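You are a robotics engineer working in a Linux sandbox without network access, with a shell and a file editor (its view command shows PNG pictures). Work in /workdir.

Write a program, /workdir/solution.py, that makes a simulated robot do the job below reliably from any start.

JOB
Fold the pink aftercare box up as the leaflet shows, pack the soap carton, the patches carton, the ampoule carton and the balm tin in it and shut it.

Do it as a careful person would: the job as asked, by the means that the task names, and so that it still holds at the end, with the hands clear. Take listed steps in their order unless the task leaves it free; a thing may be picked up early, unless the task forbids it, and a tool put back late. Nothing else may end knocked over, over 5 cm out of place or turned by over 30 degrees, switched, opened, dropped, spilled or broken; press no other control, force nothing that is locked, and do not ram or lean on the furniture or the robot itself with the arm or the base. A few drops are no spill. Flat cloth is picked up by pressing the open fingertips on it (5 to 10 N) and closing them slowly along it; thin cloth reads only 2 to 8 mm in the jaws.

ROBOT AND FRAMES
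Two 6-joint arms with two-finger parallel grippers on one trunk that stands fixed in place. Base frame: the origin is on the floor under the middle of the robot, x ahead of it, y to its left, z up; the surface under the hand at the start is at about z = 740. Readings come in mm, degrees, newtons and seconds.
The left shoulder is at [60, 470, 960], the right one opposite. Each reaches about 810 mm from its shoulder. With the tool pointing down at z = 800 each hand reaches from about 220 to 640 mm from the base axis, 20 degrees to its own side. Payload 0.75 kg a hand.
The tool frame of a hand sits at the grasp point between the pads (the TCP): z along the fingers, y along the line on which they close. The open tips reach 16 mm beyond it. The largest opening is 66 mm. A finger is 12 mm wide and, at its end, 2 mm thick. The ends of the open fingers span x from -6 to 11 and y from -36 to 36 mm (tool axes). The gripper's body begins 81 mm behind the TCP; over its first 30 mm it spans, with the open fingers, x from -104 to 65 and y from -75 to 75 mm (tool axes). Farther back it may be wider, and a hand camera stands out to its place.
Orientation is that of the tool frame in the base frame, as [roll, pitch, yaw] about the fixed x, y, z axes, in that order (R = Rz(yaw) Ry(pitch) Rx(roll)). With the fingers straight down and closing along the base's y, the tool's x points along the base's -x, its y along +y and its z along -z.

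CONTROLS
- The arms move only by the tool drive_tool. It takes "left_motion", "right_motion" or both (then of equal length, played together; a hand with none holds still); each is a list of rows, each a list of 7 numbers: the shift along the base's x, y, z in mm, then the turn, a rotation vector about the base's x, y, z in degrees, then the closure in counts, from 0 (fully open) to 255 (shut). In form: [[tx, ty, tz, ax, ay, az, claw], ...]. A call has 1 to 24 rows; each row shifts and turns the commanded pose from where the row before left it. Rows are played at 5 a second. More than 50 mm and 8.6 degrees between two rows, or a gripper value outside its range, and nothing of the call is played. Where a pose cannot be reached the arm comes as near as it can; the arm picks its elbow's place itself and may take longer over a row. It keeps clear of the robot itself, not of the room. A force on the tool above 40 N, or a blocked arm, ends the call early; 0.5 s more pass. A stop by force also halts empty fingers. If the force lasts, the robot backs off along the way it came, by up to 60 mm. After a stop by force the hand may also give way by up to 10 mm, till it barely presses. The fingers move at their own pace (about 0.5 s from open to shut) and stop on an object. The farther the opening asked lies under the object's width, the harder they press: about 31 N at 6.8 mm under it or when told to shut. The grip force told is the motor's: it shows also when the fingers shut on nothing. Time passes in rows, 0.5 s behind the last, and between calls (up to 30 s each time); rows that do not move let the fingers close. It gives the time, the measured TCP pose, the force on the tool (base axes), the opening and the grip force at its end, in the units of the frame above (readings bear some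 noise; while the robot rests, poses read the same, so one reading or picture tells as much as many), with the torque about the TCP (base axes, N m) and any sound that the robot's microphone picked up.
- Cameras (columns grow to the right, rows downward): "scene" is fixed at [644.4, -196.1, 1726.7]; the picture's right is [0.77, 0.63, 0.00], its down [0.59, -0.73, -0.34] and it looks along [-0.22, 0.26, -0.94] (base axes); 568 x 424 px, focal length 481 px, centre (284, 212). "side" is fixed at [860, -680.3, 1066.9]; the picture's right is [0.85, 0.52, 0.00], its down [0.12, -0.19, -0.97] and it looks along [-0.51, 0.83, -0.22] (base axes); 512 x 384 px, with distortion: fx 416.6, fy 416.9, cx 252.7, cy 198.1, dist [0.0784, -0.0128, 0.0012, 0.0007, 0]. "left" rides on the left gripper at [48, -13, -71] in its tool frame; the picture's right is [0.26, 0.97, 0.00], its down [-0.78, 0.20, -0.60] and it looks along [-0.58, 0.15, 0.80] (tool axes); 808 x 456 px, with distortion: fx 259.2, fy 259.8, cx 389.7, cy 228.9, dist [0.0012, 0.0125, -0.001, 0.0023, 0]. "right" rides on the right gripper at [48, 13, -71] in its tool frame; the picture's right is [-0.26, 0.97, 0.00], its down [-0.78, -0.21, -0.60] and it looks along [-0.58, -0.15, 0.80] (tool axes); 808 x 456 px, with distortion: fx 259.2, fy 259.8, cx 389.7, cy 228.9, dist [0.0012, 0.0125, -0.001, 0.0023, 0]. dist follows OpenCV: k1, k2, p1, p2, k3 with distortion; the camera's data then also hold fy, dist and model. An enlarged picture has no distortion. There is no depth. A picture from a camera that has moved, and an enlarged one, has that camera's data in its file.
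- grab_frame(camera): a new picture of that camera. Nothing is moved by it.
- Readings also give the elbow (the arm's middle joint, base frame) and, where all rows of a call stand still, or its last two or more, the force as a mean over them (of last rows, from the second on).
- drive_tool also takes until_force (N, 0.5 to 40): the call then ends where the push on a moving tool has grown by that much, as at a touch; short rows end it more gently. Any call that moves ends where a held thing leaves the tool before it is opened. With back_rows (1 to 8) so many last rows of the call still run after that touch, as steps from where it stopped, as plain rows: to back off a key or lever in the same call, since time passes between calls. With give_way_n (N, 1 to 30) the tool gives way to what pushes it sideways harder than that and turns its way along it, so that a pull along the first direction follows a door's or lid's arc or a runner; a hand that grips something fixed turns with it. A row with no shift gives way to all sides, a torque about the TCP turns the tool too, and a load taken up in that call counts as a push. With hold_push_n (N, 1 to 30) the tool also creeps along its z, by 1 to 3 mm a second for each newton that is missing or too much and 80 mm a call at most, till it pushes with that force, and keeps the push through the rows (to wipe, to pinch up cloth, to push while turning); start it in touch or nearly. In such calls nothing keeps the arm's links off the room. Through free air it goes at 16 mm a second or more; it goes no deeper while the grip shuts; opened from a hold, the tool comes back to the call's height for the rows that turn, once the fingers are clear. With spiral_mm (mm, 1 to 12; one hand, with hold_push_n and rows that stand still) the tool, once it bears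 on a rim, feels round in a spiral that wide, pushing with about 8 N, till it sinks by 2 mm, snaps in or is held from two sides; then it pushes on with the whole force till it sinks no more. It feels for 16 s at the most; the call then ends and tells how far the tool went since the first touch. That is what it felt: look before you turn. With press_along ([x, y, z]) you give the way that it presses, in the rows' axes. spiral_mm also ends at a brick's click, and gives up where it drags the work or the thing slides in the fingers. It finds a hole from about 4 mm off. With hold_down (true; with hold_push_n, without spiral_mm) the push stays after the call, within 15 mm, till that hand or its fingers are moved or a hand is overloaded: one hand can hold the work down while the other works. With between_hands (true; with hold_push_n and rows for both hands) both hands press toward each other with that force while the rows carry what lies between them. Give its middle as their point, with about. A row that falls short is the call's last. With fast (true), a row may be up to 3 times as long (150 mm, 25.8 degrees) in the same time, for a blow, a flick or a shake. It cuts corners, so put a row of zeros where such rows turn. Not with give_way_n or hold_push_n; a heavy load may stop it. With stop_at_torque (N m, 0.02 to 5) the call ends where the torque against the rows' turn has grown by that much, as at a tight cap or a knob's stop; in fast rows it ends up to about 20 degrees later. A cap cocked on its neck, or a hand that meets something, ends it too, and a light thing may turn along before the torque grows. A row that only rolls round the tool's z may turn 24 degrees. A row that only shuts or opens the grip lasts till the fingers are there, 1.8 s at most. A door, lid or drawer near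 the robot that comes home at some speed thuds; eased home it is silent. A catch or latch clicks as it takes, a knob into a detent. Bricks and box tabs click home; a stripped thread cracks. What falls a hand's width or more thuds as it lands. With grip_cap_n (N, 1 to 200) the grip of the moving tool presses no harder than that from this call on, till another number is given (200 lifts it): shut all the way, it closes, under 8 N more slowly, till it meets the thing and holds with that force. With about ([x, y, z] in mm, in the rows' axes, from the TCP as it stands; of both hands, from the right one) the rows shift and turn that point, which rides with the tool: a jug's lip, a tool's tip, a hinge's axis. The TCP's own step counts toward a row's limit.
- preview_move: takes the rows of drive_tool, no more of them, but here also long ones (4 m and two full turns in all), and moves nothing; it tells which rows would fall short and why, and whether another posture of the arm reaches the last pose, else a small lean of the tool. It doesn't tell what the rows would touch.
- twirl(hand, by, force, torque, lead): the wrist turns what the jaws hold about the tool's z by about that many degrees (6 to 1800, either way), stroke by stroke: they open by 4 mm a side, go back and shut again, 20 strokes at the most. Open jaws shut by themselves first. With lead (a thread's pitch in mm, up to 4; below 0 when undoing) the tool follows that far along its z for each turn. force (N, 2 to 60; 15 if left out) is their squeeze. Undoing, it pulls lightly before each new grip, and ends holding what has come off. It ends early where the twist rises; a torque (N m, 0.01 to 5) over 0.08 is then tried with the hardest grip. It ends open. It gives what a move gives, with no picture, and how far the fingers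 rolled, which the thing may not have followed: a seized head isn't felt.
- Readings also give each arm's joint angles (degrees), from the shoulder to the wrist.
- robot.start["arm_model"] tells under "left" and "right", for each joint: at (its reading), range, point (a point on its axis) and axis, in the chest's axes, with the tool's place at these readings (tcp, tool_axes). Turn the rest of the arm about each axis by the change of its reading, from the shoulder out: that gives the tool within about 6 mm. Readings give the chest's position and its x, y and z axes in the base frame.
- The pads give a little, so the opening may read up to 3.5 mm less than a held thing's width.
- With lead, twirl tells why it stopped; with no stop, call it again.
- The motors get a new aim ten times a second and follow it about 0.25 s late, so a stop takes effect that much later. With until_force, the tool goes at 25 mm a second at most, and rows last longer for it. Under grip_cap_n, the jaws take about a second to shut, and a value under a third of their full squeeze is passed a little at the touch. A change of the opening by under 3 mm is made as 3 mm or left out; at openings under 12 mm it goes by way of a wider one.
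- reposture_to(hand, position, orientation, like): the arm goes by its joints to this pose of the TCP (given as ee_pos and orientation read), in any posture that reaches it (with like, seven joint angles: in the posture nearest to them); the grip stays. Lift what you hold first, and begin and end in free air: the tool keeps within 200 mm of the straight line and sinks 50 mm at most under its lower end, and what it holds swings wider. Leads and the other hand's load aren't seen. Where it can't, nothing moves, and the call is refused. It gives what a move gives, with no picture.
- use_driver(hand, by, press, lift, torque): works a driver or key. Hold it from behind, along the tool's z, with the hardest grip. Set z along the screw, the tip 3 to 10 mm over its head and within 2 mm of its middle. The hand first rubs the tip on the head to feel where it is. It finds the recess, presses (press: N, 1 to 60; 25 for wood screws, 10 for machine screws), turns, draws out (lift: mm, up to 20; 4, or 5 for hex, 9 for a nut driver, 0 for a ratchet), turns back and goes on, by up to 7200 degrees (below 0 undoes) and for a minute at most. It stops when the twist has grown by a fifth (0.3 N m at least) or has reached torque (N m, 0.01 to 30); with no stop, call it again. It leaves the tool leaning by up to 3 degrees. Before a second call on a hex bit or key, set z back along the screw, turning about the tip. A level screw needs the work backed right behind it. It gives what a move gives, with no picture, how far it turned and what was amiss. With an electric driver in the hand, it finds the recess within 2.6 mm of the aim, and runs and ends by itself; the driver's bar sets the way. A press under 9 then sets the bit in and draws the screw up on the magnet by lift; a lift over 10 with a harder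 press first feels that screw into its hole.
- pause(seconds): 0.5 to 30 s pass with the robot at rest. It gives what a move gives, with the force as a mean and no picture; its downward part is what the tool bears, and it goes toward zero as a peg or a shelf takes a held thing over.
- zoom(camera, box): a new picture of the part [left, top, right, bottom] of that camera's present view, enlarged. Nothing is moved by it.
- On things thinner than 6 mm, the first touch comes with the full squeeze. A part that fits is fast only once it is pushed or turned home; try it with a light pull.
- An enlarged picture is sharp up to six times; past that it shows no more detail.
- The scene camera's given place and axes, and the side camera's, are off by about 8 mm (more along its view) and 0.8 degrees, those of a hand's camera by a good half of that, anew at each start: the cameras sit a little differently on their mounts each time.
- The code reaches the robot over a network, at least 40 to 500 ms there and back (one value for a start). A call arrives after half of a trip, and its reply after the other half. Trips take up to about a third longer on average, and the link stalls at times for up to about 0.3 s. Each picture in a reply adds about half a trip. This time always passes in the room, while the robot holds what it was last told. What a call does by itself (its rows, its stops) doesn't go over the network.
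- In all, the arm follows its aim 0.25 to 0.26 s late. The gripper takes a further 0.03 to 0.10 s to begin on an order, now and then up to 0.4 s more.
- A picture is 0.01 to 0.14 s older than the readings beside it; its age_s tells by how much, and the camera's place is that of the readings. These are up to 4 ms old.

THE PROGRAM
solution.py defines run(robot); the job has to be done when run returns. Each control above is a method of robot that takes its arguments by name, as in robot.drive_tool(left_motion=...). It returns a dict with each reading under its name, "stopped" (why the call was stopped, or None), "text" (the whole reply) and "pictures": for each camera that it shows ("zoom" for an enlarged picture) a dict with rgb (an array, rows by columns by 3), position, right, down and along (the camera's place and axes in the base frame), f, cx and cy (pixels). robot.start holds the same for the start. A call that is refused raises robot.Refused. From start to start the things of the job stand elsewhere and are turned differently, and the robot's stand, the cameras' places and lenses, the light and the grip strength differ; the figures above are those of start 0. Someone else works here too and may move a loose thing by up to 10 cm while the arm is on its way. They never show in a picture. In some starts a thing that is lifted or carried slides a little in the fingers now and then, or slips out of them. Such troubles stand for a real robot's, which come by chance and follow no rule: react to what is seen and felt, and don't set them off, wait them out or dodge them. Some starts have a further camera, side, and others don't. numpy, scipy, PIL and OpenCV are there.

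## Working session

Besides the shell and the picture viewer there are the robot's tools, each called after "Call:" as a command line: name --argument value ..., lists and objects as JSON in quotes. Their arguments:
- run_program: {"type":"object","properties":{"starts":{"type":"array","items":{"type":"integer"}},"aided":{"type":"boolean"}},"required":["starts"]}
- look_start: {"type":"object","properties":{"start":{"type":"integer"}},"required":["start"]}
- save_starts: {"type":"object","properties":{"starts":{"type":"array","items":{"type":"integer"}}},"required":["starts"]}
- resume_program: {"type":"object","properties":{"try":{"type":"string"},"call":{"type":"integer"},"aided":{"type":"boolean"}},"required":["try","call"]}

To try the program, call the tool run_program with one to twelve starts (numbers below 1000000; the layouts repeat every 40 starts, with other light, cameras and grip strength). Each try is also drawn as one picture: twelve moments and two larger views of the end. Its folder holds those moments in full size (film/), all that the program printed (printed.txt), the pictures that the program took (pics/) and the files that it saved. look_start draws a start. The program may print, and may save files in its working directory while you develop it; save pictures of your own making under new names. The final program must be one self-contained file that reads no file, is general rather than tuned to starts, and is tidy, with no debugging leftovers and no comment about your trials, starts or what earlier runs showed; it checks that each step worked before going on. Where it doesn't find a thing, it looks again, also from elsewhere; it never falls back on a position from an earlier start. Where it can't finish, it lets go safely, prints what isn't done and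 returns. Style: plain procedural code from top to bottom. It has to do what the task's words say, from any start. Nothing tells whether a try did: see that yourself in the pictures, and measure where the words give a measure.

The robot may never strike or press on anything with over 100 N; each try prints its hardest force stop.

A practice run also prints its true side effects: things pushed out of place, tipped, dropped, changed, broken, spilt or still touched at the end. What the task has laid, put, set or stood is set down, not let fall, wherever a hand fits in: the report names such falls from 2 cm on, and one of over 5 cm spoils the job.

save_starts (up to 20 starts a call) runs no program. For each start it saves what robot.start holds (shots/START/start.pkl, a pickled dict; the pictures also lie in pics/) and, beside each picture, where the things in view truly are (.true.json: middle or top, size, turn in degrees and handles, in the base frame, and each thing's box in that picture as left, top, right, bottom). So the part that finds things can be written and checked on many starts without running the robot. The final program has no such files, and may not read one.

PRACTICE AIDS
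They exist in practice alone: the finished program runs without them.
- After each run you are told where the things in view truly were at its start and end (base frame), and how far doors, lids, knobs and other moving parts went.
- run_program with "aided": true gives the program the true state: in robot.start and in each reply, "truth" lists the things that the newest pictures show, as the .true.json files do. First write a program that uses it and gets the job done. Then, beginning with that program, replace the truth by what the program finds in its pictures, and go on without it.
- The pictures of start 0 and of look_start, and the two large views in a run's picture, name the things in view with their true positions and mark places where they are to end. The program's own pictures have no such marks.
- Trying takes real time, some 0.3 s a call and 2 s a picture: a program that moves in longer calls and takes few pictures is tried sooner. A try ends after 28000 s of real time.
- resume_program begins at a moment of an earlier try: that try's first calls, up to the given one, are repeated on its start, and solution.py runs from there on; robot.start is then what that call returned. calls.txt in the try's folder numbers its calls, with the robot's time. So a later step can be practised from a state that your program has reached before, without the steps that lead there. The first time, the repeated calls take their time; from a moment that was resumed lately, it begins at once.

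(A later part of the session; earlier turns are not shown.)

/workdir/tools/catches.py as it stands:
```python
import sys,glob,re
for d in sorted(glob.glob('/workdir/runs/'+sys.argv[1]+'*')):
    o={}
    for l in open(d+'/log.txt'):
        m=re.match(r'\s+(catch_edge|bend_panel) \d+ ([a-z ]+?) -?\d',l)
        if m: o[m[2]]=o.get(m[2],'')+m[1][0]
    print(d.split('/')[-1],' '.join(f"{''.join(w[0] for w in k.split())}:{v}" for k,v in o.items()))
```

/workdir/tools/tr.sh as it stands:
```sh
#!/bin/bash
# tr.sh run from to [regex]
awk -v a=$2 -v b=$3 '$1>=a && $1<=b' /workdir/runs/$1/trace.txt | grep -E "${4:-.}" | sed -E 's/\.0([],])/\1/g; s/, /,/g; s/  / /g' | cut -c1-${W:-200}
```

```bash
cd /workdir && cat tools/l.sh; cat runs/091_start19/log.txt | cut -c1-220 | tail -70
```

```text
d=$(ls -d /workdir/runs/* | tail -1); grep -E "${1:-snap|PRINT|TEXT}" $d/log.txt | cut -c1-${W:-170}; [ -n "$2" ] && grep -E "$2" $d/trace.txt | cut -c1-110; true
STEP 15 shut the lid call 826 t 1602
 look 833 hold_front r   74/0.99/1.2 [315,25,-47] err [-2,4,0] nudge 0.1 
 look 844 shut_lid r   263/0.89/0.6 [346,54,-42] err [-1,4,0] nudge 0.1 iw=96(101) fl=61(53)
 look 848 shut_lid l   164/0.98/1.0 [347,55,-42] err [0,5,0] nudge 0.5 bw=39(39) lid=4(4) fl=53(53)
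   ~ swing_lid_over 855 wt78 fw90 iw101 lid13 rfe90 bw90 rbe90 lbe90 rw83 lw86 [348,51,-42,0]
   ~ swing_lid_over 857 wt78 fw90 iw101 bw90 lid56 rfe90 fl53 rbe90 lbe90 rw87 [349,54,-42,0]
   ~ swing_lid_over 859 wt78 fw90 iw101 bw90 lid56 rfe90 fl53 rbe90 lbe90 rw87 [350,54,-42,0]
   ~ swing_lid_over 861 wt78 fw90 iw101 bw90 lid57 rfe90 fl53 rbe90 lbe90 rw87 [349,53,-42,0]
 look 864 swing_lid_over r   153/0.93/0.7 [349,58,-41] err [-0,5,1] nudge 0.1 lbe=85(90) bw=92(90) lid=56(57) fl=53(53)
   swing_lid_over 864 ->  
   ~ tuck_flap 866 fl53 bw90 lid57 rbe90 lbe90 wt78 rw87 lw87 iw101 fw90 [349,53,-42,0]
   ~ tuck_flap 868 fl70 bw90 lid59 rbe90 lbe90 wt78 iw101 fw90 rw87 lw87 [347,51,-42,0]
   ~ tuck_flap 870 fl89 bw89 lid61 lbe90 rbe90 wt78 iw101 rw87 fw90 lw87 [346,51,-42,0]
   ~ tuck_flap 872 fl110 bw90 lid60 lbe90 rbe90 wt78 iw101 rw87 fw90 lw87 [346,50,-42,0]
   ~ bear_down 874 fl120 bw89 lid62 lbe90 rbe90 wt78 iw101 rw87 fw90 lw87 [346,50,-42,0]
   ~ bear_down 876 fl120 bw88 lid64 wt78 lbe90 rbe90 iw101 fw90 rw87 lw87 [346,50,-42,0]
   ~ bear_down 878 fl119 bw89 lid66 wt78 lbe90 rbe90 iw101 fw90 rw87 lw87 [346,50,-42,0]
   ~ bear_down 880 fl120 bw89 lid69 wt78 lbe90 rbe90 iw101 fw90 rw87 rfe90 [346,50,-42,0]
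   ~ bear_down 882 fl120 bw89 lid71 wt78 iw101 lbe90 rbe90 fw90 rfe90 rw87 [346,50,-42,0]
   ~ bear_down 884 fl119 bw90 lid74 wt78 iw101 fw90 lbe90 rbe90 rfe90 rw87 [346,50,-42,0]
   ~ tuck_flap 886 wt78 bw90 iw101 fl87 lid93 fw90 lbe90 rfe90 rbe90 rw88 [341,45,-42,0]
   ~ tuck_flap 888 wt78 bw90 iw101 fl87 lid93 fw90 lbe90 rfe90 rbe90 rw88 [341,45,-42,0]
   ~ tuck_flap 890 wt78 lid92 fl87 bw88 iw101 fw90 rbe89 rfe90 lbe89 rw88 [341,45,-42,0]
   ~ tuck_flap 892 wt78 lid92 fl87 iw101 fw90 rfe90 rw88 lw88 rs90 ls90 [341,45,-42,0]
   tuck_flap 892 ->  
 look 896 shut_lid l   93/0.95/2.2 [348,51,-41] err [7,6,1] nudge 0.1 bw=83(88) lid=96(92) fl=85(87)
 look 900 settle_front r   155/0.97/0.6 [340,51,-42] err [-1,6,-0] nudge 0.5 iw=96(101)
   land_on_ridge 903 right -61 -> -60 
   ~ settle_front 906 wt85 fl86 iw96 fw90 lid93 rfe90 lw88 ls90 rw88 rs90 [341,45,-42,0]
 look 911 shut_lid l   96/0.96/2.2 [348,50,-41] err [7,6,1] nudge 0.1 bw=84(88) lid=95(93) fl=85(87)
END call 912 t 1735
   ~ end 913 lbe89 lw88 ls90 bw88 lid93 rfe90 rbe89 wt85 fl87 iw94 [341,44,-42,0]
```

View /workdir/runs/091_start19/film.png

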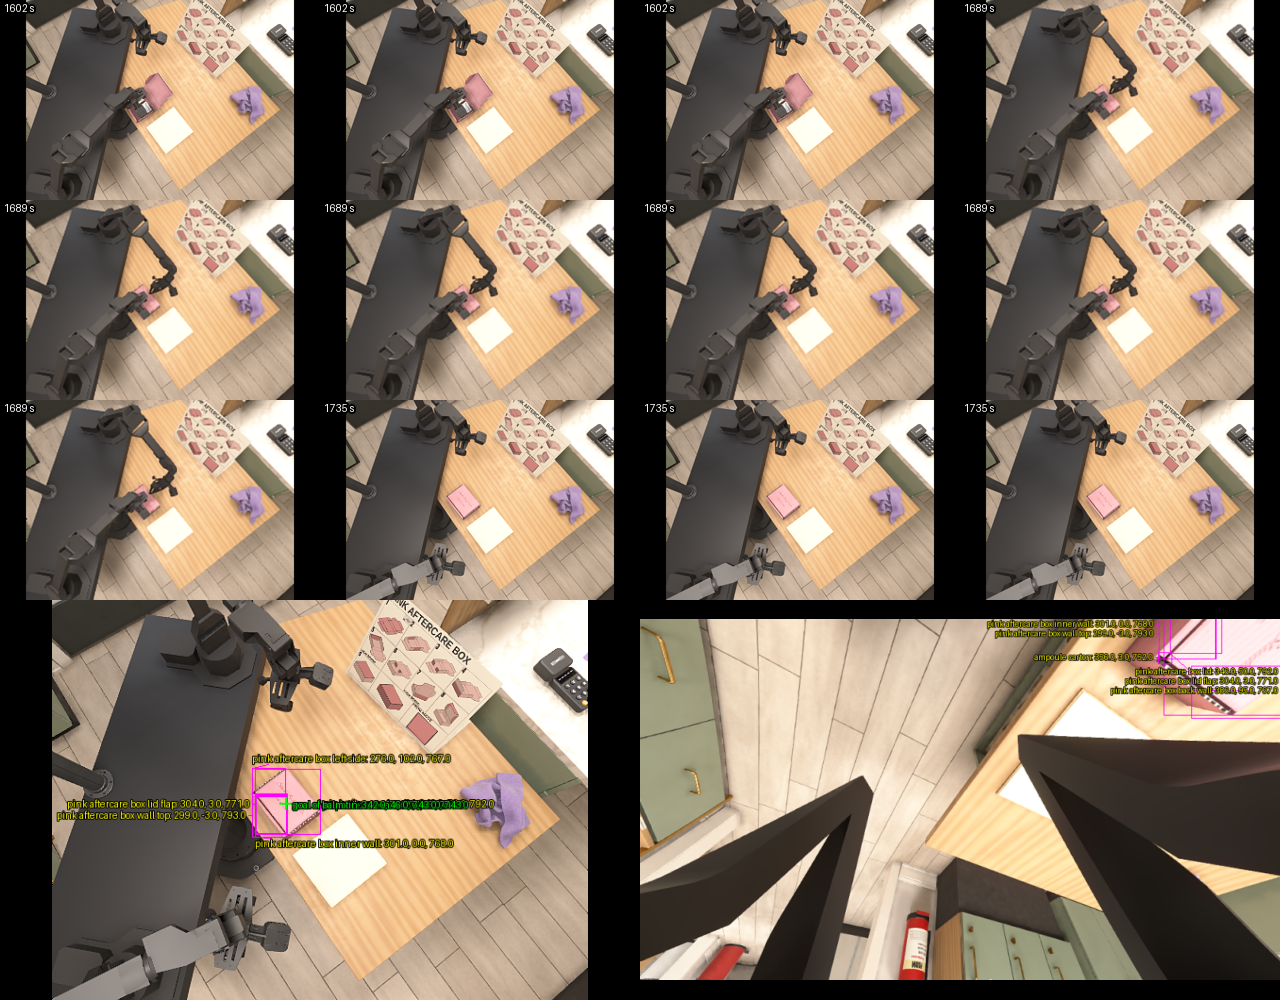

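```bash
cd /workdir && cat tools/step.sh; W=200 tools/step.sh 089_start48 6 | cut -c1-200 | head -80
```

```text
#!/bin/bash
# step.sh run K [regex] : log lines of step K for all starts of that run (run may be 069 or 069_start10)
for d in /workdir/runs/$1*; do echo "== $(basename $d)"; awk -v k="$2" '/^STEP/{p=($2==k)} p' $d/log.txt | grep -E "${3:-.}" | sed -E 's/\.0([],])/\1/g; s/, /,/g; s/ (lfe90|rfe90|ls89|rs89)//g' | cut -c1-${W:-170}; done
== 089_start48
STEP 6 fold the back ears in call 366 t 778
 look 370 hold_front r   93/0.98/1.5 [385,105,-29] err [-9,0,1] nudge 0.0 
 look 378 fold_ear l   149/0.98/1.2 [352,83,-20] err [-19,-10,-0] nudge 0.1 lbe=0(0)
   ~ fold_ear 382 lbe46 fw90 iw96 wt84 [390,68,-18,0]
 look 386 fold_ear l   156/0.98/1.0 [364,72,-22] err [-19,-10,0] nudge 0.1 lbe=25(24)
   ~ fold_ear 390 lbe38 fw90 iw97 wt84 ls92 [403,64,-27,0]
 look 397 fold_ear l   161/0.99/1.1 [375,68,-26] err [-19,-12,1] nudge 0.1 lbe=25(25)
   ~ fold_ear 401 lbe33 fw90 iw97 wt84 ls92 [411,65,-34,1]
 look 408 fold_ear l   158/0.98/1.1 [379,67,-31] err [-18,-11,0] nudge 0.2 lbe=24(24)
   ~ fold_ear 412 lbe144 fw90 iw97 wt84 ls92 rbe-7 [393,80,-29,0]
PRINT 413 Could not fold the back ears in: the left back ear does not stay in
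 look 425 find_box l   197/0.99/0.7 [373,71,-29] err [-20,-12,-1] nudge 0.3 lbe=30(84)
 look 430 hold_front r   104/0.98/1.0 [383,82,-27] err [-10,-1,1] nudge 0.1 lbe=30(84)
 look 438 fold_ear l   171/0.98/0.8 [348,84,-19] err [-19,-10,-0] nudge 0.1 lbe=84(84)
 look 441 fold_ear l   178/0.98/0.8 [347,81,-20] err [-20,-13,-1] nudge 0.1 rbe=-7(-7)
   ~ fold_ear 445 rbe144 fw90 iw100 wt81 bw-2 lbe84 ls92 [367,94,-19,2]
 look 449 fold_ear l   206/0.97/0.8 [349,82,-19] err [-18,-12,-0] nudge 0.1 rbe=83(84)
```

```bash
cd /workdir && cat prog/d_looking.py prog/g_back.py
```

```text
# ---------------------------------------------------------------- looking with the hands

# The finger on the tool's +y side, with y counted from half the opening: three straight stretches
# of its outline as the hand's camera sees it (both ends, and the way out), and its bulk.
FINGER_OUTLINE = [((9.2, 2.5, 14), (13.2, 11.1, -6), (1, 0.3, 0.3)),
                  ((6.9, -0.5, 16), (1.1, -0.5, 16), (0, -1, 0.3)),
                  ((-1.9, -0.2, 13), (-16.7, 3.8, -29), (-0.5, -1, 0))]
FINGER_BULK = np.array([(8.8, -0.5, 16), (-0.8, -0.5, 16), (8.8, 1.6, 16), (18, 22, -30), (-17, 4, -30),
                        (-23, 5.5, -47), (-23, 26, -47), (24, 26, -47)])


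def hand_view(hand):
    """A new picture from this hand's camera, with the fingers and what they hold taken out of it."""
    picture = state['robot'].grab_frame(camera=hand)['pictures'][hand]
    p, R = chain(arms[hand]['model'], true_joints(hand))[:2]
    R_mount, t_mount = arms[hand]['mount']
    view = make_view(picture, R @ R_mount, p + R @ t_mount)
    half = reading(hand, 'gripper_width') / 2
    bulks = [(FINGER_BULK + (0, half, 0)) * (1, finger, 1) for finger in (1, -1)]
    if arms[hand]['holds']:
        bulks.append(np.array([TIP + (x, y, z) for x in (-40, 40) for y in (-half - 3, half + 3) for z in (-15, 10)]))
    mask = np.zeros(view['open'].shape, np.uint8)
    for points in bulks:
        pixels = to_pixels(view, (points - t_mount) @ R_mount)[0]
        cv2.fillConvexPoly(mask, cv2.convexHull(np.round(pixels).astype(np.int32)), 1)
    hide(view, mask)
    view['clear'] = 1.0 - cv2.dilate(mask, np.ones((5, 5), np.uint8))
    return view


def fit_mount(hand, view):
    """Finds how the camera sits on the hand from the outline of the open fingers."""
    points, along, outward = [], [], []
    for finger in (1, -1):
        for a, b, out in FINGER_OUTLINE:
            line = (np.linspace(a, b, 11) + (0, OPEN / 2, 0)) * (1, finger, 1)
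            points += list(line)
            along += [unit(line[1] - line[0])] * len(line)
            outward += [np.multiply(out, (1, finger, 1))] * len(line)
    points, along, outward = np.array(points), np.array(along), np.array(outward)
    R0, t0 = arms[hand]['mount']
    normals = edge_normals(view, (points - t0) @ R0, along @ R0, outward @ R0)[2]
    shifts = np.mgrid[-16:17:2, -16:17:2, -16:17:2].reshape(3, -1).T
    pixels = to_pixels(view, (points - t0 - shifts[:, None]) @ R0)[0]
    light = np.log(view['light'] + 20)
    contrast = np.clip(sample(light, pixels + 4 * normals) - sample(light, pixels - 4 * normals), -1, 0.8)
    change = np.r_[shifts[contrast.sum(1).argmax()], np.zeros(3)]
    stiffness = 1 / np.array([5, 5, 5, 0.3, 0.3, 0.3]) ** 2
    for reach in (7, 4, 3, 3):
        R, t = rotation(np.radians(change[3:])) @ R0, t0 + change[:3]
        pixels, _, normals = edge_normals(view, (points - t) @ R, along @ R, outward @ R)
        offset, rise = find_steps(-view['light'], np.ones_like(light), pixels, normals, reach)
        gradient = normal_gradient(view, (points - t) @ R, normals) @ R.T
        J = -np.c_[gradient, np.radians(np.cross(points - t, gradient))]
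        step, _, miss = robust_step(J, offset, 1.0 * (rise > 25), reach, stiffness, change)
        change += step
    if np.mean((rise > 25) & (np.abs(miss) < 1)) < 0.8:
        return False
    arms[hand]['mount'] = rotation(np.radians(change[3:])) @ R0, t0 + change[:3]
    return True


def facing_pose(hand, target, distance, forward, sideways, roll):
    """The pose whose camera has this point in the clear, at that distance.

    The fingers lean away from the shoulder and to the left by these angles, and are rolled about their line.
    """
    outward = unit((target - SHOULDER[hand]) * (1, 1, 0))
    z = np.array([outward, np.cross(UP, outward), UP]).T @ lean(forward, sideways)
    R = tool_axes(z, turned(UP, roll) @ -outward)
    eye = target - distance * R @ unit((-0.28, 0, 1))
    return Pose(eye - R @ (48, 0, -71), R, OPEN, np.zeros(6), 0)


def box_is_held():
    return reading('right', 'grip_force') > 4 and reading('right', 'gripper_width') > 4 and not arms['right']['holds']


def weigh_in(hand, fit, still):
    """Refines the estimate by one sighting of the box, which must lie flat on the table.

    still says that the box has not been touched since the last look. Returns whether the sighting made sense.
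    """
    R, t = fit['box']
    if not still:
        forget(PLACE, (30, 30, 15))
    box = state['box'] if still else flat_frame(t[0], t[1], yaw_of(R))
    p, _, J, _ = chain(arms[hand]['model'], true_joints(hand))
    H = np.zeros((6, 27))
    H[:, OFFSETS[hand]] = H[:, NUDGES[hand]] = np.vstack([np.radians(J[:3] + np.cross(J[3:].T, t - p).T), J[3:]])
    H[[0, 1, 5], PLACE] = -np.eye(3)
    miss = np.r_[t - box[1], np.degrees(rotation_vector(R @ box[0].T))]
    axes = np.kron(np.eye(2), R)
    # a box that is held by its front wall may rock by some degrees about that wall's ridge
    rocking = box_is_held() * axes @ (0, 2.9, 3.3, 3, 0, 0)
    noise = 0.25 * axes @ fit['covariance'] @ axes.T + np.outer(rocking, rocking) + np.diag([0.1] * 3 + [0.005] * 3)
    trust = np.linalg.inv(H @ state['covariance'] @ H.T + noise)
    if miss @ trust @ miss > 60:
        return still and weigh_in(hand, fit, False)
    gain = state['covariance'] @ H.T @ trust
    state['estimate'][PLACE] = *box[1][:2], yaw_of(box[0])
    state['estimate'] -= gain @ miss
    state['covariance'] -= gain @ H @ state['covariance']
    state['box'] = flat_frame(*state['estimate'][PLACE])
    return True


def creases_for(name, angle, share=0.1):
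    """The creases' angles when a panel has been folded till it stays at this angle.

    The inner wall hangs on two creases, which share the angle. A side that is folded far bends its ears back.
    """
    if name == 'inner wall':
        return {'wall top': share * angle, name: (1 - share) * angle}
    if name.endswith('side'):
        return {name: angle} | {name.replace('side', f'{end} ear'): min(0, 1.3 * (77 - angle)) for end in ('front', 'back')}
    return {name: angle}


def fold_of(name):
    return state['angles'][name] + state['angles']['wall top'] * (name == 'inner wall')


def around(name, span):
    """Guesses at how far a panel is folded, this much to either side of what was last known."""
    angle = fold_of(name)
    return [creases_for(name, guess, share) for guess in np.arange(max(min(0, angle), angle - span), angle + span + 1, 10)
            for share in ((0.1, 0.8) if name == 'inner wall' else (1,))]


def see_box(view, guesses, shift, turn, sway):
    """Searches the view for the box, and fits it from each guess at its doubtful creases."""
    angles = state['angles']
    doubtful = [name for name in angles if any(name in guess for guess in guesses)]
    box = search_box(view, state['box'], angles, shift, turn, doubtful) if shift else state['box']
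    spreads = {name: 2.0 if abs(angles[name]) > 3 else 0.7 for name in angles} | dict.fromkeys(doubtful, 6.0)
    fits = [fit_box(view, box, angles | guess, spreads, sway) for guess in [{}, *guesses]]
    return max(fits, key=lambda fit: fit['score'])


def look(hand, guesses=(), still=False):
    """Finds the box and the doubtful creases with this hand's camera. Returns whether it did."""
    state['guesses'] = guesses or state['guesses']
    wait(0.5)
    view = hand_view(hand)
    sway = (5.0, 3.0) if box_is_held() else (3.0, 1.0) if state['calibrated'] else (12.0, 4.0)
    fits = []
    for shift, turn, enough in ((12, 5, 0.88), (0, 0, 0.7), (125, 45, 0.7)):
        fits.append(see_box(view, guesses, shift, turn, sway))
        for fit in sorted(fits, key=lambda fit: -fit['score']):
            if fit['found'] >= 30 and fit['share'] > enough and fit['sure'] < 5 and weigh_in(hand, fit, still):
                state['angles'] = fit['angles']
                return True
    return False


# distance, forward lean, sideways lean and roll for looks from afar
FAR_VIEWS = {'left': [(340, 0, 0, -20), (260, 0, 30, -70), (340, 20, -30, -70), (280, 0, 15, 20), (300, 20, -30, -35)],
             'right': [(260, 20, 0, 35), (340, 35, 30, 35), (300, 30, -15, 0), (260, 35, 15, -20)]}


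def far_views(hand):
    """Takes the hand to each of its views from afar that it can reach."""
    for view in FAR_VIEWS[hand]:
        target = state['box'][1] + state['box'][0] @ ((0, 30, 0) if hand == 'left' else (20, -20, 0))
        target = facing_pose(hand, target + 70 * UP * (state['angles']['back wall'] > 15), *view)
        if within_reach(hand, target):
            travel(hand, target)
            yield


def find_box(hand, guesses=()):
    """Looks for the box from afar, from one place after another."""
    rise(hand, 150)
    if not any(look(hand, guesses) for _ in far_views(hand)):
        raise Trouble('the box is not to be seen')


def box_shift(frame):
    """How far the box lies from this frame, in mm; a degree of turn counts as 2 mm."""
    return max(np.linalg.norm(state['box'][1] - frame[1]), 2 * abs(yaw_of(frame[0].T @ state['box'][0])))


def approach(hand, hover, guesses=(), still=False):
    """Takes the hand to hover(), a pose over the box, and looks, till the box lies where it was thought."""
    for _ in range(4):
        before = state['box']
        travel(hand, hover())
        if not look(hand, guesses, still):
            break
        if box_shift(before) < 20:
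            return
    raise Trouble('the box is not to be seen from near')


def calibrate():
    """Finds the blank, how each camera sits on its hand, and the offsets of the joints."""
    state.update(box=flat_frame(340, 125, -45), calibrated=False)
    for hand in HANDS:
        mounted, seen = False, 0
        for _ in far_views(hand):
            wait(0.5)
            mounted = mounted or fit_mount(hand, hand_view(hand))
            seen += mounted and look(hand, still=seen > 0 or hand == 'right')
        park(hand)
        if seen < 2:
            raise Trouble(f'the {hand} camera does not find the blank')
        forget(OFFSETS[hand], np.zeros(6))
    state['calibrated'] = True


# ---------------------------------------------------------------- the back wall and the lid

BACK_PLACE = (361, 96, -18)   # where the box lies while its back is folded


def carry(x, y, yaw, down=2):
    """Slides the held box to this place, and holds it down there with that force."""
    go(30, right=wall_pose(HOLD, 2, squeeze=SHUT))
    state['box'] = flat_frame(x, y, yaw)
    go(40, right=[wall_pose(HOLD, 2, squeeze=SHUT), wall_pose(HOLD, down, squeeze=SHUT)])


def let_front_go():
    go(30, right=wall_pose(HOLD, 2, squeeze=SHUT))
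    go(60, right=[wall_pose(HOLD, width=30)] * 4 + [wall_pose(85, width=30)])
    resync('right')


def shift_box(x, y, yaw, leeway):
    """Moves the box, once its front wall stands, unless it lies about here already."""
    if box_shift(flat_frame(x, y, yaw)) > leeway:
        park('left')
        hold_front()
        carry(x, y, yaw)
        let_front_go()
        park('right')


def fold_back_ears():
    park('left')
    hold_front()
    carry(*BACK_PLACE, 14)
    fold_ear('left back ear')
    fold_ear('right back ear')
    park('left')
    let_front_go()
    park('right')


def fold_wings():
    for name in ('right wing', 'left wing'):
        fold_flat(name, 90, lambda: shift_box(*BACK_PLACE, 18))


def fold_flap():
    """The flap is creased only part of the way: its spring against the front wall keeps the lid shut."""
    fold_flat('flap', 52, lambda: shift_box(*BACK_PLACE, 28))


def lid_point(wall, total, r, out=0):
    """The point r along the lid and that far off its middle plane, on the outside."""
    return np.array([0, 66.5, 1.2]) + 51 * slope(wall) + r * slope(total) + out * slope(total - 90)


def lid_angles():
    return state['angles']['back wall'], state['angles']['back wall'] + state['angles']['lid']


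# how the lid may stand: on its way up, sprung open again, or shut
SHUT_LID = {'back wall': 88, 'lid': 94, 'flap': 85}
LID_STAGES = [{'back wall': wall, 'lid': lid} for wall, lid in (
    (0, 0), (12, 0), (24, 0), (36, 0), (48, 0), (10, 30), (10, 45), (20, 15), (35, 20), (50, 15), (50, 30), (38, 38))] + [
    {'back wall': 51, 'lid': 50, 'flap': flap} for flap in (30, 45, 60, 80)] + [SHUT_LID]


def look_at_lid(still=False):
    approach('left', lambda: pose((-40, 110, 250), lean(15, -5), (-1, 0, 0), OPEN), LID_STAGES + around('flap', 10), still)


def lift_lid():
    """The left hand lifts the lid by its flap and keeps it taut, so that the crease under the back wall breaks."""
    def at(angles, width, out=0, pull=0, squeeze=0):
        wall, total = angles
        way = total - 0.16 * wall + state['angles']['flap']
        tip = lid_point(wall, total, 123.2) + (24 + out) * slope(way)
        return pose(tip, -slope(way - 0.12 * wall), (-1, 0, 0), width, push=pull * slope(total), squeeze=squeeze)

    start, bent = lid_angles(), max(0, state['angles']['lid'])
    top, rest = (60, 72 + bent / 3), (29, 35 + bent / 2)
    travel('left', at(start, 30, 70))
    go(60, left=at(start, 30))
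    go(30, cap=15, left=[at(start, 3, squeeze=SHUT)] * 2)
    go(60, left=[at(angles, 3, pull=min(7, 3 + bent / 6), squeeze=SHUT) for angles in np.linspace(start, top, 8)])
    wait(5)
    go(60, left=[at(angles, 3, squeeze=SHUT) for angles in np.linspace(top, rest, 4)])
    go(60, left=[at(rest, 30)] * 4 + [at(rest, 30, 60)])
    resync('left')
    state['angles'].update({'back wall': 26.0, 'lid': 2 + bent / 2})


def push_lid_up():
    """The shut fingers of the left hand get under the lid, and push it up till the back wall stands."""
    wall, start = lid_angles()

    def at(total, push=0, off=(0, 0, 0)):
        tilt = np.clip(113 - total, 22, 48)
        out = 1.2 + max(0, 38 * np.tan(np.radians(108 - tilt - total))) * (total < 100)
        across = slope(-tilt)
        tip = lid_point(np.interp(total, (start, 104), (wall, 88)), total, 85, out)
        tip += 5 * across * np.sign(across @ slope(total - 90))
        return pose(tip + off, lean(0, -tilt), (0, -1, 0), push=push * slope(total + 90))

    behind = 45 * slope(max(start, 35) - 15) + (0, 15, 0)
    rise('left', 220)
    travel('left', at(start, off=behind + 110 * UP))
    go(left=[at(start, off=behind - 5 * UP), at(start, off=8 * slope(start - 90))])
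    go(50, left=[at(total, 1.5) for total in np.linspace(start, 104, 8)])
    wait(2)
    go(60, left=[at(total) for total in (90, 75, 60, 50)] + [at(50, off=(0, 55, 20)), at(50, off=(0, 55, 120))])
    resync('left')
    state['angles'].update({'back wall': 48.0, 'lid': 4.0})


def raise_back():
    """Folds the back wall up, which springs back half way, and slides the box to where it is packed."""
    shift_box(*BACK_PLACE, 20)
    park('left')
    pin('right', (0, 8), lean(0, 30), (-1, 0, 0))
    for tries in range(6):
        look_at_lid()
        wall = lid_angles()[0]
        if wall > 38 - tries:
            park('left')
            unpin('right')
            return shift_box(*PACKING_PLACE, 10)
        if wall < 17:
            lift_lid()
        else:
            push_lid_up()
    raise Trouble('the back wall does not come up')
```

```bash
cd /workdir && cat tools/pics.py; ls runs/089_start48/pics | sed -n 1,400p | tr '\n' ' ' | cut -c1-3000; W=200 tools/tr.sh 089_start48 378 384
```

```text
# pics.py run n1 n2 ... : sheet of the pictures taken at these (program) call numbers -> /tmp/a.png
import sys; A=sys.argv[1:]; sys.argv=sys.argv[:1]
exec(open('/workdir/tools/show.py').read())
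ims=[]
for a in A:
    if '_' in a: d='/workdir/runs/'+a; continue
    im=cv2.imread(picfile(d,int(a)))[:,:,::-1].copy(); im=cv2.resize(im,(520,int(520*im.shape[0]/im.shape[1]))); cv2.putText(im,a,(5,20),0,.7,(255,0,0),2); ims.append(im)
util.sheet(ims,'/tmp/a.png',2 if len(ims)<5 else 3,1.0)
000_left.json 000_left.png 000_right.json 000_right.png 000_scene.json 000_scene.png 000_side.json 000_side.png 006_left.json 006_left.png 008_left.json 008_left.png 013_left.json 013_left.png 018_left.json 018_left.png 024_left.json 024_left.png 029_left.json 029_left.png 036_right.json 036_right.png 040_right.json 040_right.png 044_right.json 044_right.png 046_right.json 046_right.png 051_right.json 051_right.png 056_left.json 056_left.png 067_left.json 067_left.png 070_left.json 070_left.png 080_left.json 080_left.png 085_left.json 085_left.png 096_zoom.json 096_zoom.png 1000_right.json 1000_right.png 1011_zoom.json 1011_zoom.png 1017_left.json 1017_left.png 1024_left.json 1024_left.png 1027_left.json 1027_left.png 102_left.json 102_left.png 1030_left.json 1030_left.png 1038_right.json 1038_right.png 1049_right.json 1049_right.png 1053_left.json 1053_left.png 1063_right.json 1063_right.png 1074_zoom.json 1074_zoom.png 1080_left.json 1080_left.png 1083_left.json 1083_left.png 1089_right.json 1089_right.png 1100_right.json 1100_right.png 1104_left.json 1104_left.png 1114_right.json 1114_right.png 1125_zoom.json 1125_zoom.png 1131_left.json 1131_left.png 1138_left.json 1138_left.png 113_zoom.json 113_zoom.png 1141_left.json 1141_left.png 1144_left.json 1144_left.png 1152_right.json 1152_right.png 1163_right.json 1163_right.png 1167_left.json 1167_left.png 1177_right.json 1177_right.png 1189_zoom.json 1189_zoom.png 118_left.json 118_left.png 1195_left.json 1195_left.png 1202_left.json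 1202_left.png 1208_right.json 1208_right.png 1220_right.json 1220_right.png 1224_left.json 1224_left.png 1234_right.json 1234_right.png 1245_zoom.json 1245_zoom.png 1251_left.json 1251_left.png 1254_left.json 1254_left.png 1259_right.json 1259_right.png 1270_right.json 1270_right.png 1275_left.json 1275_left.png 1285_right.json 1285_right.png 1297_zoom.json 1297_zoom.png 129_zoom.json 129_zoom.png 1303_left.json 1303_left.png 136_left.json 136_left.png 145_zoom.json 145_zoom.png 155_left.json 155_left.png 159_left.json 159_left.png 169_left.json 169_left.png 174_left.json 174_left.png 184_zoom.json 184_zoom.png 190_left.json 190_left.png 199_zoom.json 199_zoom.png 205_left.json 205_left.png 215_zoom.json 215_zoom.png 220_left.json 220_left.png 229_zoom.json 229_zoom.png 239_left.json 239_left.png 244_left.json 244_left.png 253_left.json 253_left.png 258_left.json 258_left.png 263_right.json 263_right.png 267_zoom.json 267_zoom.png 272_right.json 272_right.png 275_right.json 275_right.png 279_zoom.json 279_zoom.png 284_right.json 284_right.png 291_left.json 291_left.png 294_left.json 294_left.png 303_zoom.json 303_zoom.png 308_left.json 308_left.png 317_zoom.json 317_zoom.png 322_left.json 322_left.png 330_zoom.json 330_zoom.png 335_left.json 335_left.png 338_left.json 338_left.png 347_left.json 347_left.png 351_left.json 351_left.png 356_right.json 356_right.png 363_zoom.json 363_zoom.png 367_right.json 367_right.png 388_left.json 388_left.png 410_zoom.json 410_zoom.
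379 fold_ear l [-87.3,107.7,11.8] off [0.2,1.5,-1.3] F [2,-1,2] w 30.5/30 g 0.1
380 fold_ear l [-39.8,58.8,10.4] off [0.4,25.4,-3.8] F [-10,17,9] w 29.7/30 g 0.2
381 fold_ear l [-40.2,57.8,10.2] off [-0,24.4,-4] F [-11,18,10] w 30.0/30 g 0.6 r [68,-62.3,9.5] off [27.9,-15.6,-5.4] F [6,-8,14] w 9.2/9 g 13.0
383 fold_ear l [-39,92.6,87] off [0.5,-0.4,-0.7] F [-1,1,-4] w 28.9/30 g 0.1
384 travel l [-55.7,39.7,124.3] off [-0.6,-0.4,-0.7] F [-6,4,-1] w 65.9/66 g 0.2
```

```bash
cd /workdir && cat tools/dbg.py; cat prog/z_run.py
```

```text
# ---- dev harness
import pickle,sys,base64,zlib
DBG=dict(n=0,truth=[],looks=[]); FIRST,LAST,BLOB=0,99,{}; WATCH=True
SHORT={n:''.join(w[0] for w in n.split()) for n in NAMES[1:]}; SHORT.update(lid='lid',flap='fl')
def LOG(*a): print(*a,file=open('log.txt','a'))
def r1(v,k=1): return str(np.round(np.asarray(v,float),k).tolist()).replace(' ','').replace('.0,',',').replace('.0]',']')
def truth_of(T):
    out={}
    for t in T or []:
        n=t['name'].replace('pink aftercare box ','').replace('lid wing','wing').replace('lid flap','flap')
        if 'now' in t and n in SHORT: out[n]=t['now']
        elif t['name']=='pink aftercare box': out['box']=t
        elif t['name'].endswith(('carton','tin','board')): out[t['name'].split()[0]]=t
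    return out
class Spy:
    def __init__(s,r): s.r=r; s.start=r.start; s.Refused=r.Refused
    def __getattr__(s,k):
        def f(**kw):
            DBG['n']+=1
            try: z=getattr(s.r,k)(**kw)
            except s.Refused as e: LOG('  REFUSED',DBG['n'],str(e)[:150]); raise
            if z.get('pictures'):
                DBG['truth']=truth_of(z.get('truth')); DBG['pic']=DBG['n']
                if 'heard' in z.get('text',''): LOG('  HEARD in picture',DBG['n'])
            else:
                o=[l[:130] for l in z.get('text','').split('\n') if l and not l.startswith(('clock','left_','right_','chest','truth','left joints','right joints')) and 'left the tool' not in l]
                o=[l for l in o if not l.startswith('stops so far')]
                if o: LOG('  TEXT',DBG['n'],o[:2])
                if 'box' in state and 'aim' in arms.get('right',{}):
                    state['readings']=z; f=sys._getframe(1)
                    while f.f_code.co_name in('go','play','wait','set_command','resync','go'): f=f.f_back
                    hs=[h for h in HANDS if h+'_motion' in kw] or HANDS
                    _print(DBG['n'],f.f_code.co_name,'STOP'*bool(z['stopped']),*[f"{h[0]} {r1(tip_now(h))} off {r1((chain(arms[h]['model'],true_joints(h))[0]-arms[h]['aim'].p)@state['box'][0])} F {r1(reading(h,'wrist_force')@state['box'][0],0)} w {reading(h,'gripper_width')}/{arms[h]['aim'].width:.0f} g {reading(h,'grip_force')}" for h in hs],file=open('trace.txt','a'))
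            return z
        return f
def peek(tag='',zoom=None,size=150):
    """truth from the fixed cameras, and maybe a close side picture"""
    if not WATCH or DBG.get('dry'): return
    T={}
    for cam in ('side',) if 'side' in DBG['cams'] else ('scene',):
        sd=DBG['cams'][cam]; d=in_base(state['box'],np.array(zoom or (0,40,30),float))-sd['position']; D=d@sd['along']; u=sd['f']*(d@sd['right'])/D+sd['cx']; v=sd['f']*(d@sd['down'])/D+sd['cy']; w=(size if zoom else 260)*sd['f']/D
        state['robot'].zoom(camera=cam,box=[max(0,int(u-w)),max(0,int(v-w*.75)),min(sd['size'][1],int(u+w)),min(sd['size'][0],int(v+w*.75))]); T.update(DBG['truth'])
    b=T.get('box'); LOG('   ~',tag,DBG['n'],' '.join(f'{SHORT[k]}{v:.0f}' for k,v in T.items() if k in SHORT and abs(v)>2),b and r1(b['centre'][:2]+[b['yaw'],b['tilt']],0))
_see_box,_look,_hand_view=see_box,look,hand_view
def see_box(view,doubt,*a):
    fit=DBG['fit']=_see_box(view,doubt,*a); DBG['searches']+=1; return fit
_weigh_in=weigh_in
def weigh_in(hand,fit,still):
    r=_weigh_in(hand,fit,still)
    if r: DBG['fit']=fit
    return r
def look(hand,doubt=(),still=False):
    rec=dict(hand=hand,doubt=doubt,box=state['box'],angles=dict(state['angles']),estimate=state['estimate'].copy(),mount=arms[hand]['mount'],model=arms[hand]['model'],calibrated=state['calibrated'],covariance=state['covariance'].copy(),still=still)
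    DBG['searches']=0; ok=_look(hand,doubt,still); fit=DBG['fit']; T=DBG['truth']; b=T.get('box')
    rec.update(n=DBG['pic'],truth=T,ok=ok,readings={k:v for k,v in state['readings'].items() if k.startswith(hand)}); DBG['looks'].append(rec); pickle.dump(DBG['looks'],open('looks.pkl','wb'))
    f=sys._getframe(1)
    while f.f_code.co_name in('approach','<genexpr>','<lambda>','wrapped','look_at_panel','look_at_front','look_at_lid'): f=f.f_back
    A=fit['angles']; show=[k for k in A if any(k in g for g in doubt) or abs(A[k]-T.get(k,A[k]))>5]
    if rec['calibrated'] or not ok: LOG(' look',DBG['pic'],f.f_code.co_name,hand[0],'' if ok else 'FAILED',['','','direct','wide'][DBG['searches']],f"{fit['found']}/{fit['share']:.2f}/{fit['sure']:.1f}",r1([*state['box'][1][:2],yaw_of(state['box'][0])],0),
        'err',b and r1([*(state['box'][1][:2]-b['centre'][:2]),yaw_of(state['box'][0])-b['yaw']],0),'nudge',r1(abs(state['estimate'][NUDGES[hand]]).max()),' '.join(f"{SHORT[k]}={A[k]:.0f}({T.get(k,np.nan):.0f})" for k in show))
    return ok
def logged(name,after=None):
    g=globals()[name]
    def wrapped(*a,**k):
        r=g(*a,**k); LOG('  ',name,DBG['n'],*[r1(x) if isinstance(x,float) else x for x in a if isinstance(x,(str,int,float))],'->',r1(r) if isinstance(r,float) else r if isinstance(r,(bool,int)) else '',after(*a) if after else ''); return r
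    globals()[name]=wrapped
_fit_item,_look_for=fit_item,look_for; DBG['items']=[]
def fit_item(view,name,near,span):
    r=_fit_item(view,name,near,span)
    if span>6: DBG['ifit']=r
    return r
def look_for(name,near,span,*o):
    before=dict(state['items']); ok=_look_for(name,near,span,*o); p,m,most,col=DBG['ifit']; T=DBG['truth']; t=T.get(name.split()[0]); f=sys._getframe(1)
    while f.f_code.co_name in('still_there','<genexpr>','wrapped'): f=f.f_back
    DBG['items'].append(dict(tag=f.f_code.co_name+' '+name,name=name,near=near,span=span,items=before,n=DBG['pic'],truth=T,box=state['box'],angles=dict(state['angles']),estimate=state['estimate'].copy(),mount=arms['right']['mount'],model=arms['right']['model'],readings={k:x for k,x in state['readings'].items() if k.startswith('right')})); pickle.dump(DBG['items'],open('items.pkl','wb'))
    LOG(' item',DBG['pic'],f.f_code.co_name,name[:4],'' if ok else 'FAILED',f'{m:.0f}/{most:.0f}/{col:.0f}','in box',r1((p[:3]-UP*ITEMS[name].size[2]/2-state['box'][1])@state['box'][0],0),'err',t and r1([*(p[:3]-t['centre']),(p[5]-t['yaw']+90)%180-90 if name!=TIN else 0],0),t and t['tilt'] or '')
    return ok
for n_ in ('pick_up','rake','move_aside','swing_lid_over','tuck_flap','shut_on_edge','catch_edge','bend_panel','slide_blank','roll_front','press_tabs_home','lift_lid','push_lid_up','land_on_ridge'): logged(n_)
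_wait=wait
def wait(s):
    _wait(s)
    if s>=2: peek(sys._getframe(1).f_code.co_name)
_print=print
def print(*a,**k):
    if 'file' in k: return _print(*a,**k)
    LOG('PRINT',DBG['n'],*a); _print(*a)
def mark(k):
    pickle.dump((k,DBG['n'],DBG['cams'],{a:b for a,b in state.items() if a not in('robot','readings')},{h:{a:(tuple(b) if a=='aim' else b) for a,b in arms[h].items()} for h in HANDS},{a:b for a,b in state['readings'].items() if a!='pictures'}),open(f'st_{k}.pkl','wb'))
def run(robot):
    robot=Spy(robot); first=FIRST
    if BLOB:
        first,DBG['n'],DBG['cams'],s,a,r=pickle.loads(zlib.decompress(base64.b64decode(BLOB[min(BLOB,key=lambda k:np.abs(np.array(k)-np.r_[robot.start['left_ee_pos'],robot.start['right_ee_pos']]).sum())]))); state.update({'guesses':(),**s},robot=robot,readings=r); arms.update(a)
        for h in HANDS: arms[h]['aim']=Pose(*arms[h]['aim']); arms[h].setdefault('last',(*arms[h]['sent'],0)); arms[h]['adrift']=True
    else:
        DBG['cams']={c:{**{k:v for k,v in p.items() if k!='rgb'},'size':p['rgb'].shape} for c,p in robot.start['pictures'].items()}; start_up(robot)
    for k,(name,step) in list(enumerate(STEPS))[first:LAST+1]:
        LOG('STEP',k,name,'call',DBG['n'],'t',round(state['readings']['clock'])); mark(k)
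        if not attempt(name,step): LOG('GAVE UP'); return
        if k==0: LOG('  offsets',r1(state['estimate'][:12]))
    LOG('END call',DBG['n'],'t',round(state['readings']['clock'])); mark(k+1); peek('end')


# ---------------------------------------------------------------- the job

TRIES = 5
STEPS = [('find the blank', calibrate),
         ('fold the left side up', fold_left_side),
         ('fold the right side up', fold_right_side),
         ('fold the front ears in', fold_front_ears),
         ('crease the inner wall', crease_front),
         ('roll the front wall in', fold_front),
         ('fold the back ears in', fold_back_ears),
         ('crease the wings', fold_wings),
         ('crease the flap', fold_flap),
         ('fold the back wall up', raise_back),
         ('find the items', find_items),
         *[(f'pack the {name}', partial(pack, name)) for name in ITEMS],
         ('shut the lid', shut_lid)]


def ease_off():
    """Takes the load off both hands, and puts a held item back where it was taken."""
    go(40, **{hand: [arms[hand]['aim']] * 3 for hand in HANDS})
    name = arms['right']['holds']
    if name:
        rise('right', 90)
        travel('right', grip_pose(name, state['items'][name], 80))
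        set_down(state['items'][name])


def withdraw(hand):
    here = arms[hand]['aim']
    here = here._replace(width=min(OPEN, here.width + 20))
    if here.p[2] < TABLE + 200:
        go(40, **{hand: [here] * 5 + [here._replace(p=here.p - 55 * here.R[:, 2])]})
    rise(hand, 150)
    park(hand)


def let_go():
    """Takes the hands clear of the box, the upper one first."""
    hands = sorted(HANDS, key=lambda hand: -reading(hand, 'ee_pos')[2])
    for move in (ease_off, partial(withdraw, hands[0]), partial(withdraw, hands[1])):
        for hand in HANDS:
            take_stock(hand)
        with suppress(Trouble, state['robot'].Refused):
            move()


def attempt(name, step):
    """Does one step; after trouble it lets go, finds the box anew and tries again."""
    for tries in range(TRIES):
        try:
            if tries and state['calibrated']:
                park('right')
                find_box('left', state['guesses'])
                park('left')
            step()
            return True
        except (Trouble, state['robot'].Refused) as trouble:
            print(f'Could not {name}: {trouble}')
            let_go()
    return False


def run(robot):
    start_up(robot)
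    for number, (name, step) in enumerate(STEPS):
        if not attempt(name, step):
            print('Not done:', '; '.join(name for name, _ in STEPS[number:]))
            return
```

```bash
cd /workdir && python tools/pics.py 089_start48 378 382 386 390 401 412; W=200 tools/tr.sh 089_start48 386 413
```

```text
387 fold_ear l [-70,109.6,11] off [-1.9,1.6,-2.8] F [-0,0,2] w 33.2/30 g 0.0
388 fold_ear l [-33,74,10.4] off [6.9,40.5,-3.7] F [-14,23,10] w 31.9/30 g 8.6
389 fold_ear l [-33.8,72.3,10.3] off [6.2,38.8,-3.8] F [-14,22,11] w 31.9/30 g 8.5 r [57.8,-58.3,6.3] off [31.7,-18.5,-8.6] F [7,-8,16] w 9.7/9 g 12.8
391 fold_ear STOP l [-38.3,86.3,17.1] off [1.6,-6,-71.3] F [-0,-0,0] w 28.6/30 g 0.5
392 fold_ear r [49.7,-50.4,6.1] off [23.7,-11,-8.9] F [5,-1,12] w 10.3/9 g 14.1
393 fold_ear l [-40.5,93.3,86.8] off [-1,0.2,-0.9] F [-2,1,-4] w 28.6/30 g 0.1
394 fold_ear l [-40.3,93,87.9] off [-0.9,0,0.2] F [-1,0,-4] w 28.6/30 g 0.0 r [42.8,-47.3,5.7] off [16.8,-7.9,-9.3] F [4,-2,10] w 9.7/9 g 12.9
395 travel l [-55.5,41.6,124] off [-0.5,1.6,-1] F [-6,2,-1] w 65.6/66 g 0.1
396 look l [-55.5,41.6,123.9] off [-0.5,1.6,-1.1] F [-6,4,1] w 65.6/66 g 0.1 r [42.3,-47.2,5.7] off [16.3,-7.8,-9.3] F [4,-2,10] w 9.7/9 g 13.1
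398 fold_ear l [-69,108.9,11.6] off [-1.2,0.9,-2.2] F [-1,-1,2] w 30.2/30 g 0.9
399 fold_ear l [-35.3,80.9,11.5] off [4.5,47.4,-2.5] F [-11,22,10] w 31.9/30 g 6.8
400 fold_ear l [-35.6,80.1,11.5] off [4.2,46.7,-2.5] F [-10,20,9] w 31.6/30 g 6.8 r [46.5,-53.8,3.4] off [29.4,-14.7,-11.6] F [7,-8,16] w 11.6/9 g 13.5
402 fold_ear STOP l [-39.8,92.5,20.1] off [-0.3,-0.4,-67.7] F [-3,1,2] w 28.9/30 g 0.1
403 fold_ear r [39.9,-48.7,3.7] off [22.9,-9.8,-11.3] F [4,-10,10] w 11.3/9 g 13.5
404 fold_ear l [-38.5,92.6,87.1] off [0.9,-0.4,-0.6] F [-0,1,-3] w 28.9/30 g 0.1
405 fold_ear l [-37.6,92.4,90.8] off [1.8,-0.6,3] F [3,1,-2] w 28.9/30 g 0.0 r [32.1,-47.1,3.6] off [15.2,-8.2,-11.4] F [3,-9,10] w 11.1/9 g 12.1
406 travel l [-55.7,40.5,123.8] off [-0.7,0.4,-1.1] F [-6,2,-0] w 65.9/66 g 0.1
407 look l [-55.6,41.9,123.7] off [-0.6,1.8,-1.3] F [-5,3,1] w 65.9/66 g 0.1 r [31.6,-47,3.6] off [14.7,-8.1,-11.4] F [3,-10,10] w 11.1/9 g 12.5
409 fold_ear l [-70,107.1,13.8] off [-1.7,-0.9,-0] F [1,-0,1] w 36.7/30 g 0.1
410 fold_ear l [-45.6,31.9,12.2] off [-5.2,-1.3,-2.2] F [-1,0,2] w 30.8/30 g 0.0
411 fold_ear l [-45.8,31.5,12.2] off [-5.4,-1.7,-2.2] F [-2,1,2] w 30.8/30 g 0.1 r [28.7,-44.7,3.5] off [12.5,-6.1,-11.5] F [3,4,11] w 10.5/9 g 14.5
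413 fold_ear l [-40,92.6,88.1] off [-0.6,-0.3,0.3] F [-1,0,-4] w 30.8/30 g 0.0
```

View /tmp/a.png

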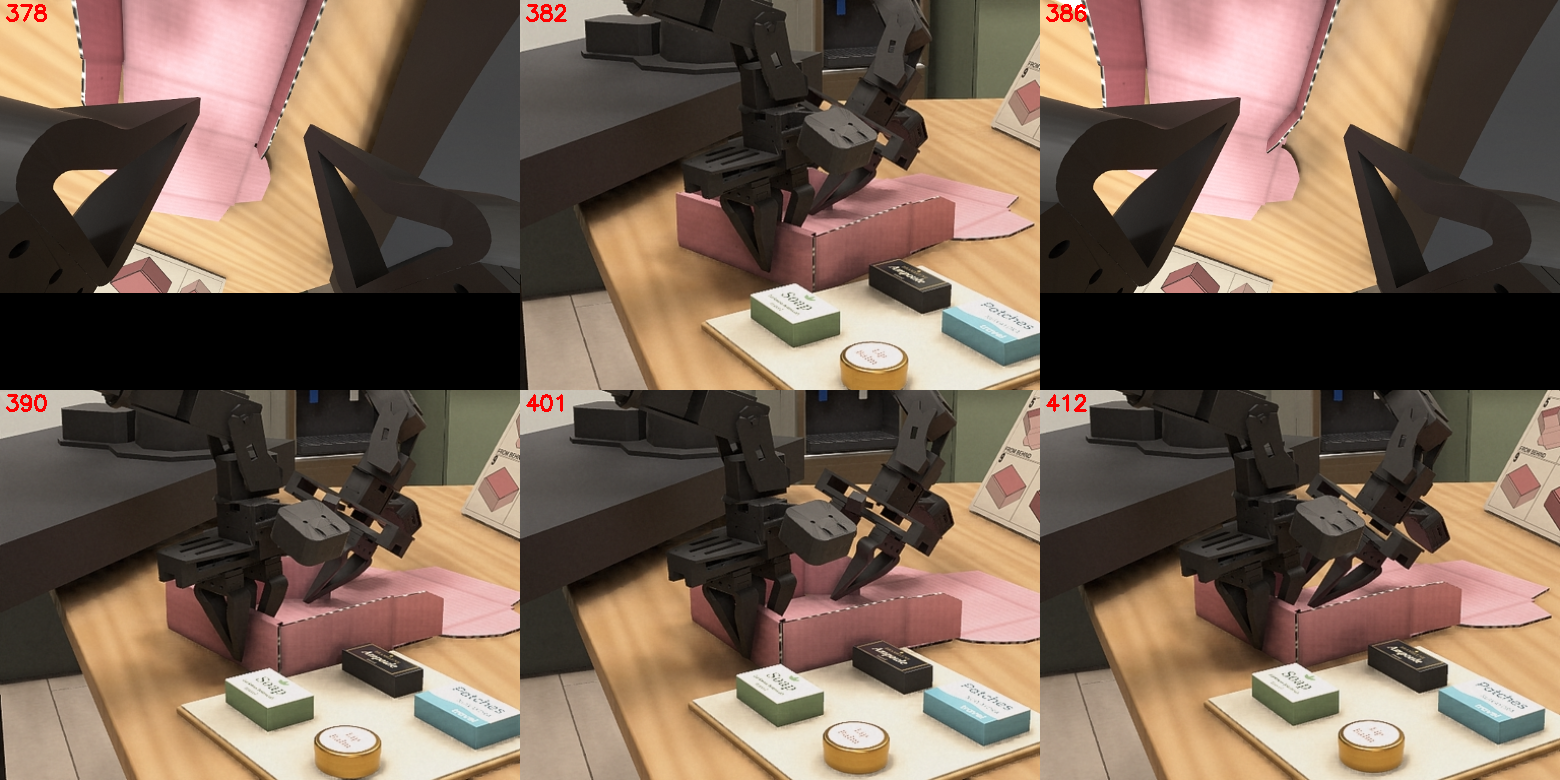

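```bash
cd /workdir && W=200 tools/step.sh 089_start55 1 | cut -c1-200 | head -40; python tools/catches.py 089 | cut -c1-200 | tail -40
```

```text
== 089_start55
STEP 1 fold the left side up call 44 t 83
 look 47 slide_blank l   139/0.99/0.9 [336,137,-81] err [-5,-4,-1] nudge 0.1 
   slide_blank 52 ->  
 look 55 arrange l   123/0.97/1.2 [365,185,-49] err [-6,-4,-0] nudge 0.1 
 look 58 arrange l   127/0.95/1.2 [364,185,-49] err [-7,-4,-0] nudge 0.1 
 look 61 slide_blank l   129/0.96/1.2 [364,184,-49] err [-7,-5,-0] nudge 0.2 
   slide_blank 66 ->  
 look 69 arrange l   112/0.99/1.3 [375,185,-38] err [-7,-4,-0] nudge 0.0 
 look 72 slide_blank l   114/0.97/1.2 [376,184,-38] err [-6,-5,-0] nudge 0.1 
   slide_blank 77 ->  
 look 80 arrange l   108/1.00/1.3 [378,180,-35] err [-6,-4,-1] nudge 0.0 
 look 84 fold_flat l   156/0.88/0.5 [377,180,-34] err [-7,-4,-0] nudge 0.6 ls=2(0) lfe=-0(0) lbe=-0(0)
   shut_on_edge 89 left side 7 -> 54.6 
   ~ catch_edge 92 ls51 [384,184,-34,0]
   catch_edge 94 left side 7 ->  
 look 97 fold_flat l   175/0.95/0.4 [382,174,-35] err [-5,-8,-1] nudge 0.2 ls=18(26) lfe=2(0) lbe=0(0)
   shut_on_edge 102 left side 7 -> 30.1 
   catch_edge 106 left side 7 ->  
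 look 109 fold_flat l FAILED wide 71/0.55/2.7 [382,174,-35] err [-3,-10,-2] nudge 0.0 ls=43(71) lfe=5(0) lbe=0(-0)
PRINT 109 Could not fold the left side up: the box is not to be seen from near
 look 118 find_box l   232/0.92/0.8 [381,178,-34] err [-4,-6,-1] nudge 0.2 ls=21(71) lfe=5(0) lbe=2(-0)
 look 122 fold_flat l   173/0.93/0.5 [380,178,-34] err [-5,-6,-1] nudge 0.1 ls=71(71) lfe=0(0) lbe=-1(-0)
   ~ bend_panel 129 ls142 lbe-15 lfe-16 [385,184,-33,0]
   bend_panel 135 left side 35.8 144.7 ->  
 look 138 fold_flat l   184/0.95/0.6 [383,176,-34] err [-6,-6,-1] nudge 0.1 ls=84(84) lfe=-2(-2) lbe=-2(-1)
089_start44 ls:cbbb rs:ccbb iw:ccbb rw:ccccb lw:c
089_start45 ls:cbbb rs:ccbb iw:cbb rw:ccbb lw:cbb f:cb
089_start46 ls:ccbb rs:ccbb iw:cbb rw:ccbb lw:cbb f:cb
089_start47 ls:cbbb rs:ccbb iw:cbb rw:ccbb lw:cbb f:cb
089_start48 ls:cbbb rs:ccbb iw:ccb rw:ccbb lw:cbb f:cb
089_start49 ls:cbbb rs:ccbb iw:ccb rw:ccbb lw:cbb f:cb
089_start50 ls:cbbb rs:ccbbb iw:cbb rw:ccbb lw:cbb f:cb
089_start51 ls:cbbb rs:ccbb iw:ccbb rw:ccbb lw:cbb f:cb
089_start52 ls:cbbb rs:ccbb iw:cbb rw:ccbb lw:cbb f:cb
089_start53 ls:cbbb rs:ccbb iw:cccbb rw:ccbb lw:cbb f:cb
089_start54 ls:cbbb rs:ccbbb iw:ccb rw:ccbb lw:cbb f:ccb
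089_start55 ls:ccb rs:ccbbb iw:ccbb rw:ccbb lw:cbb f:cb
```

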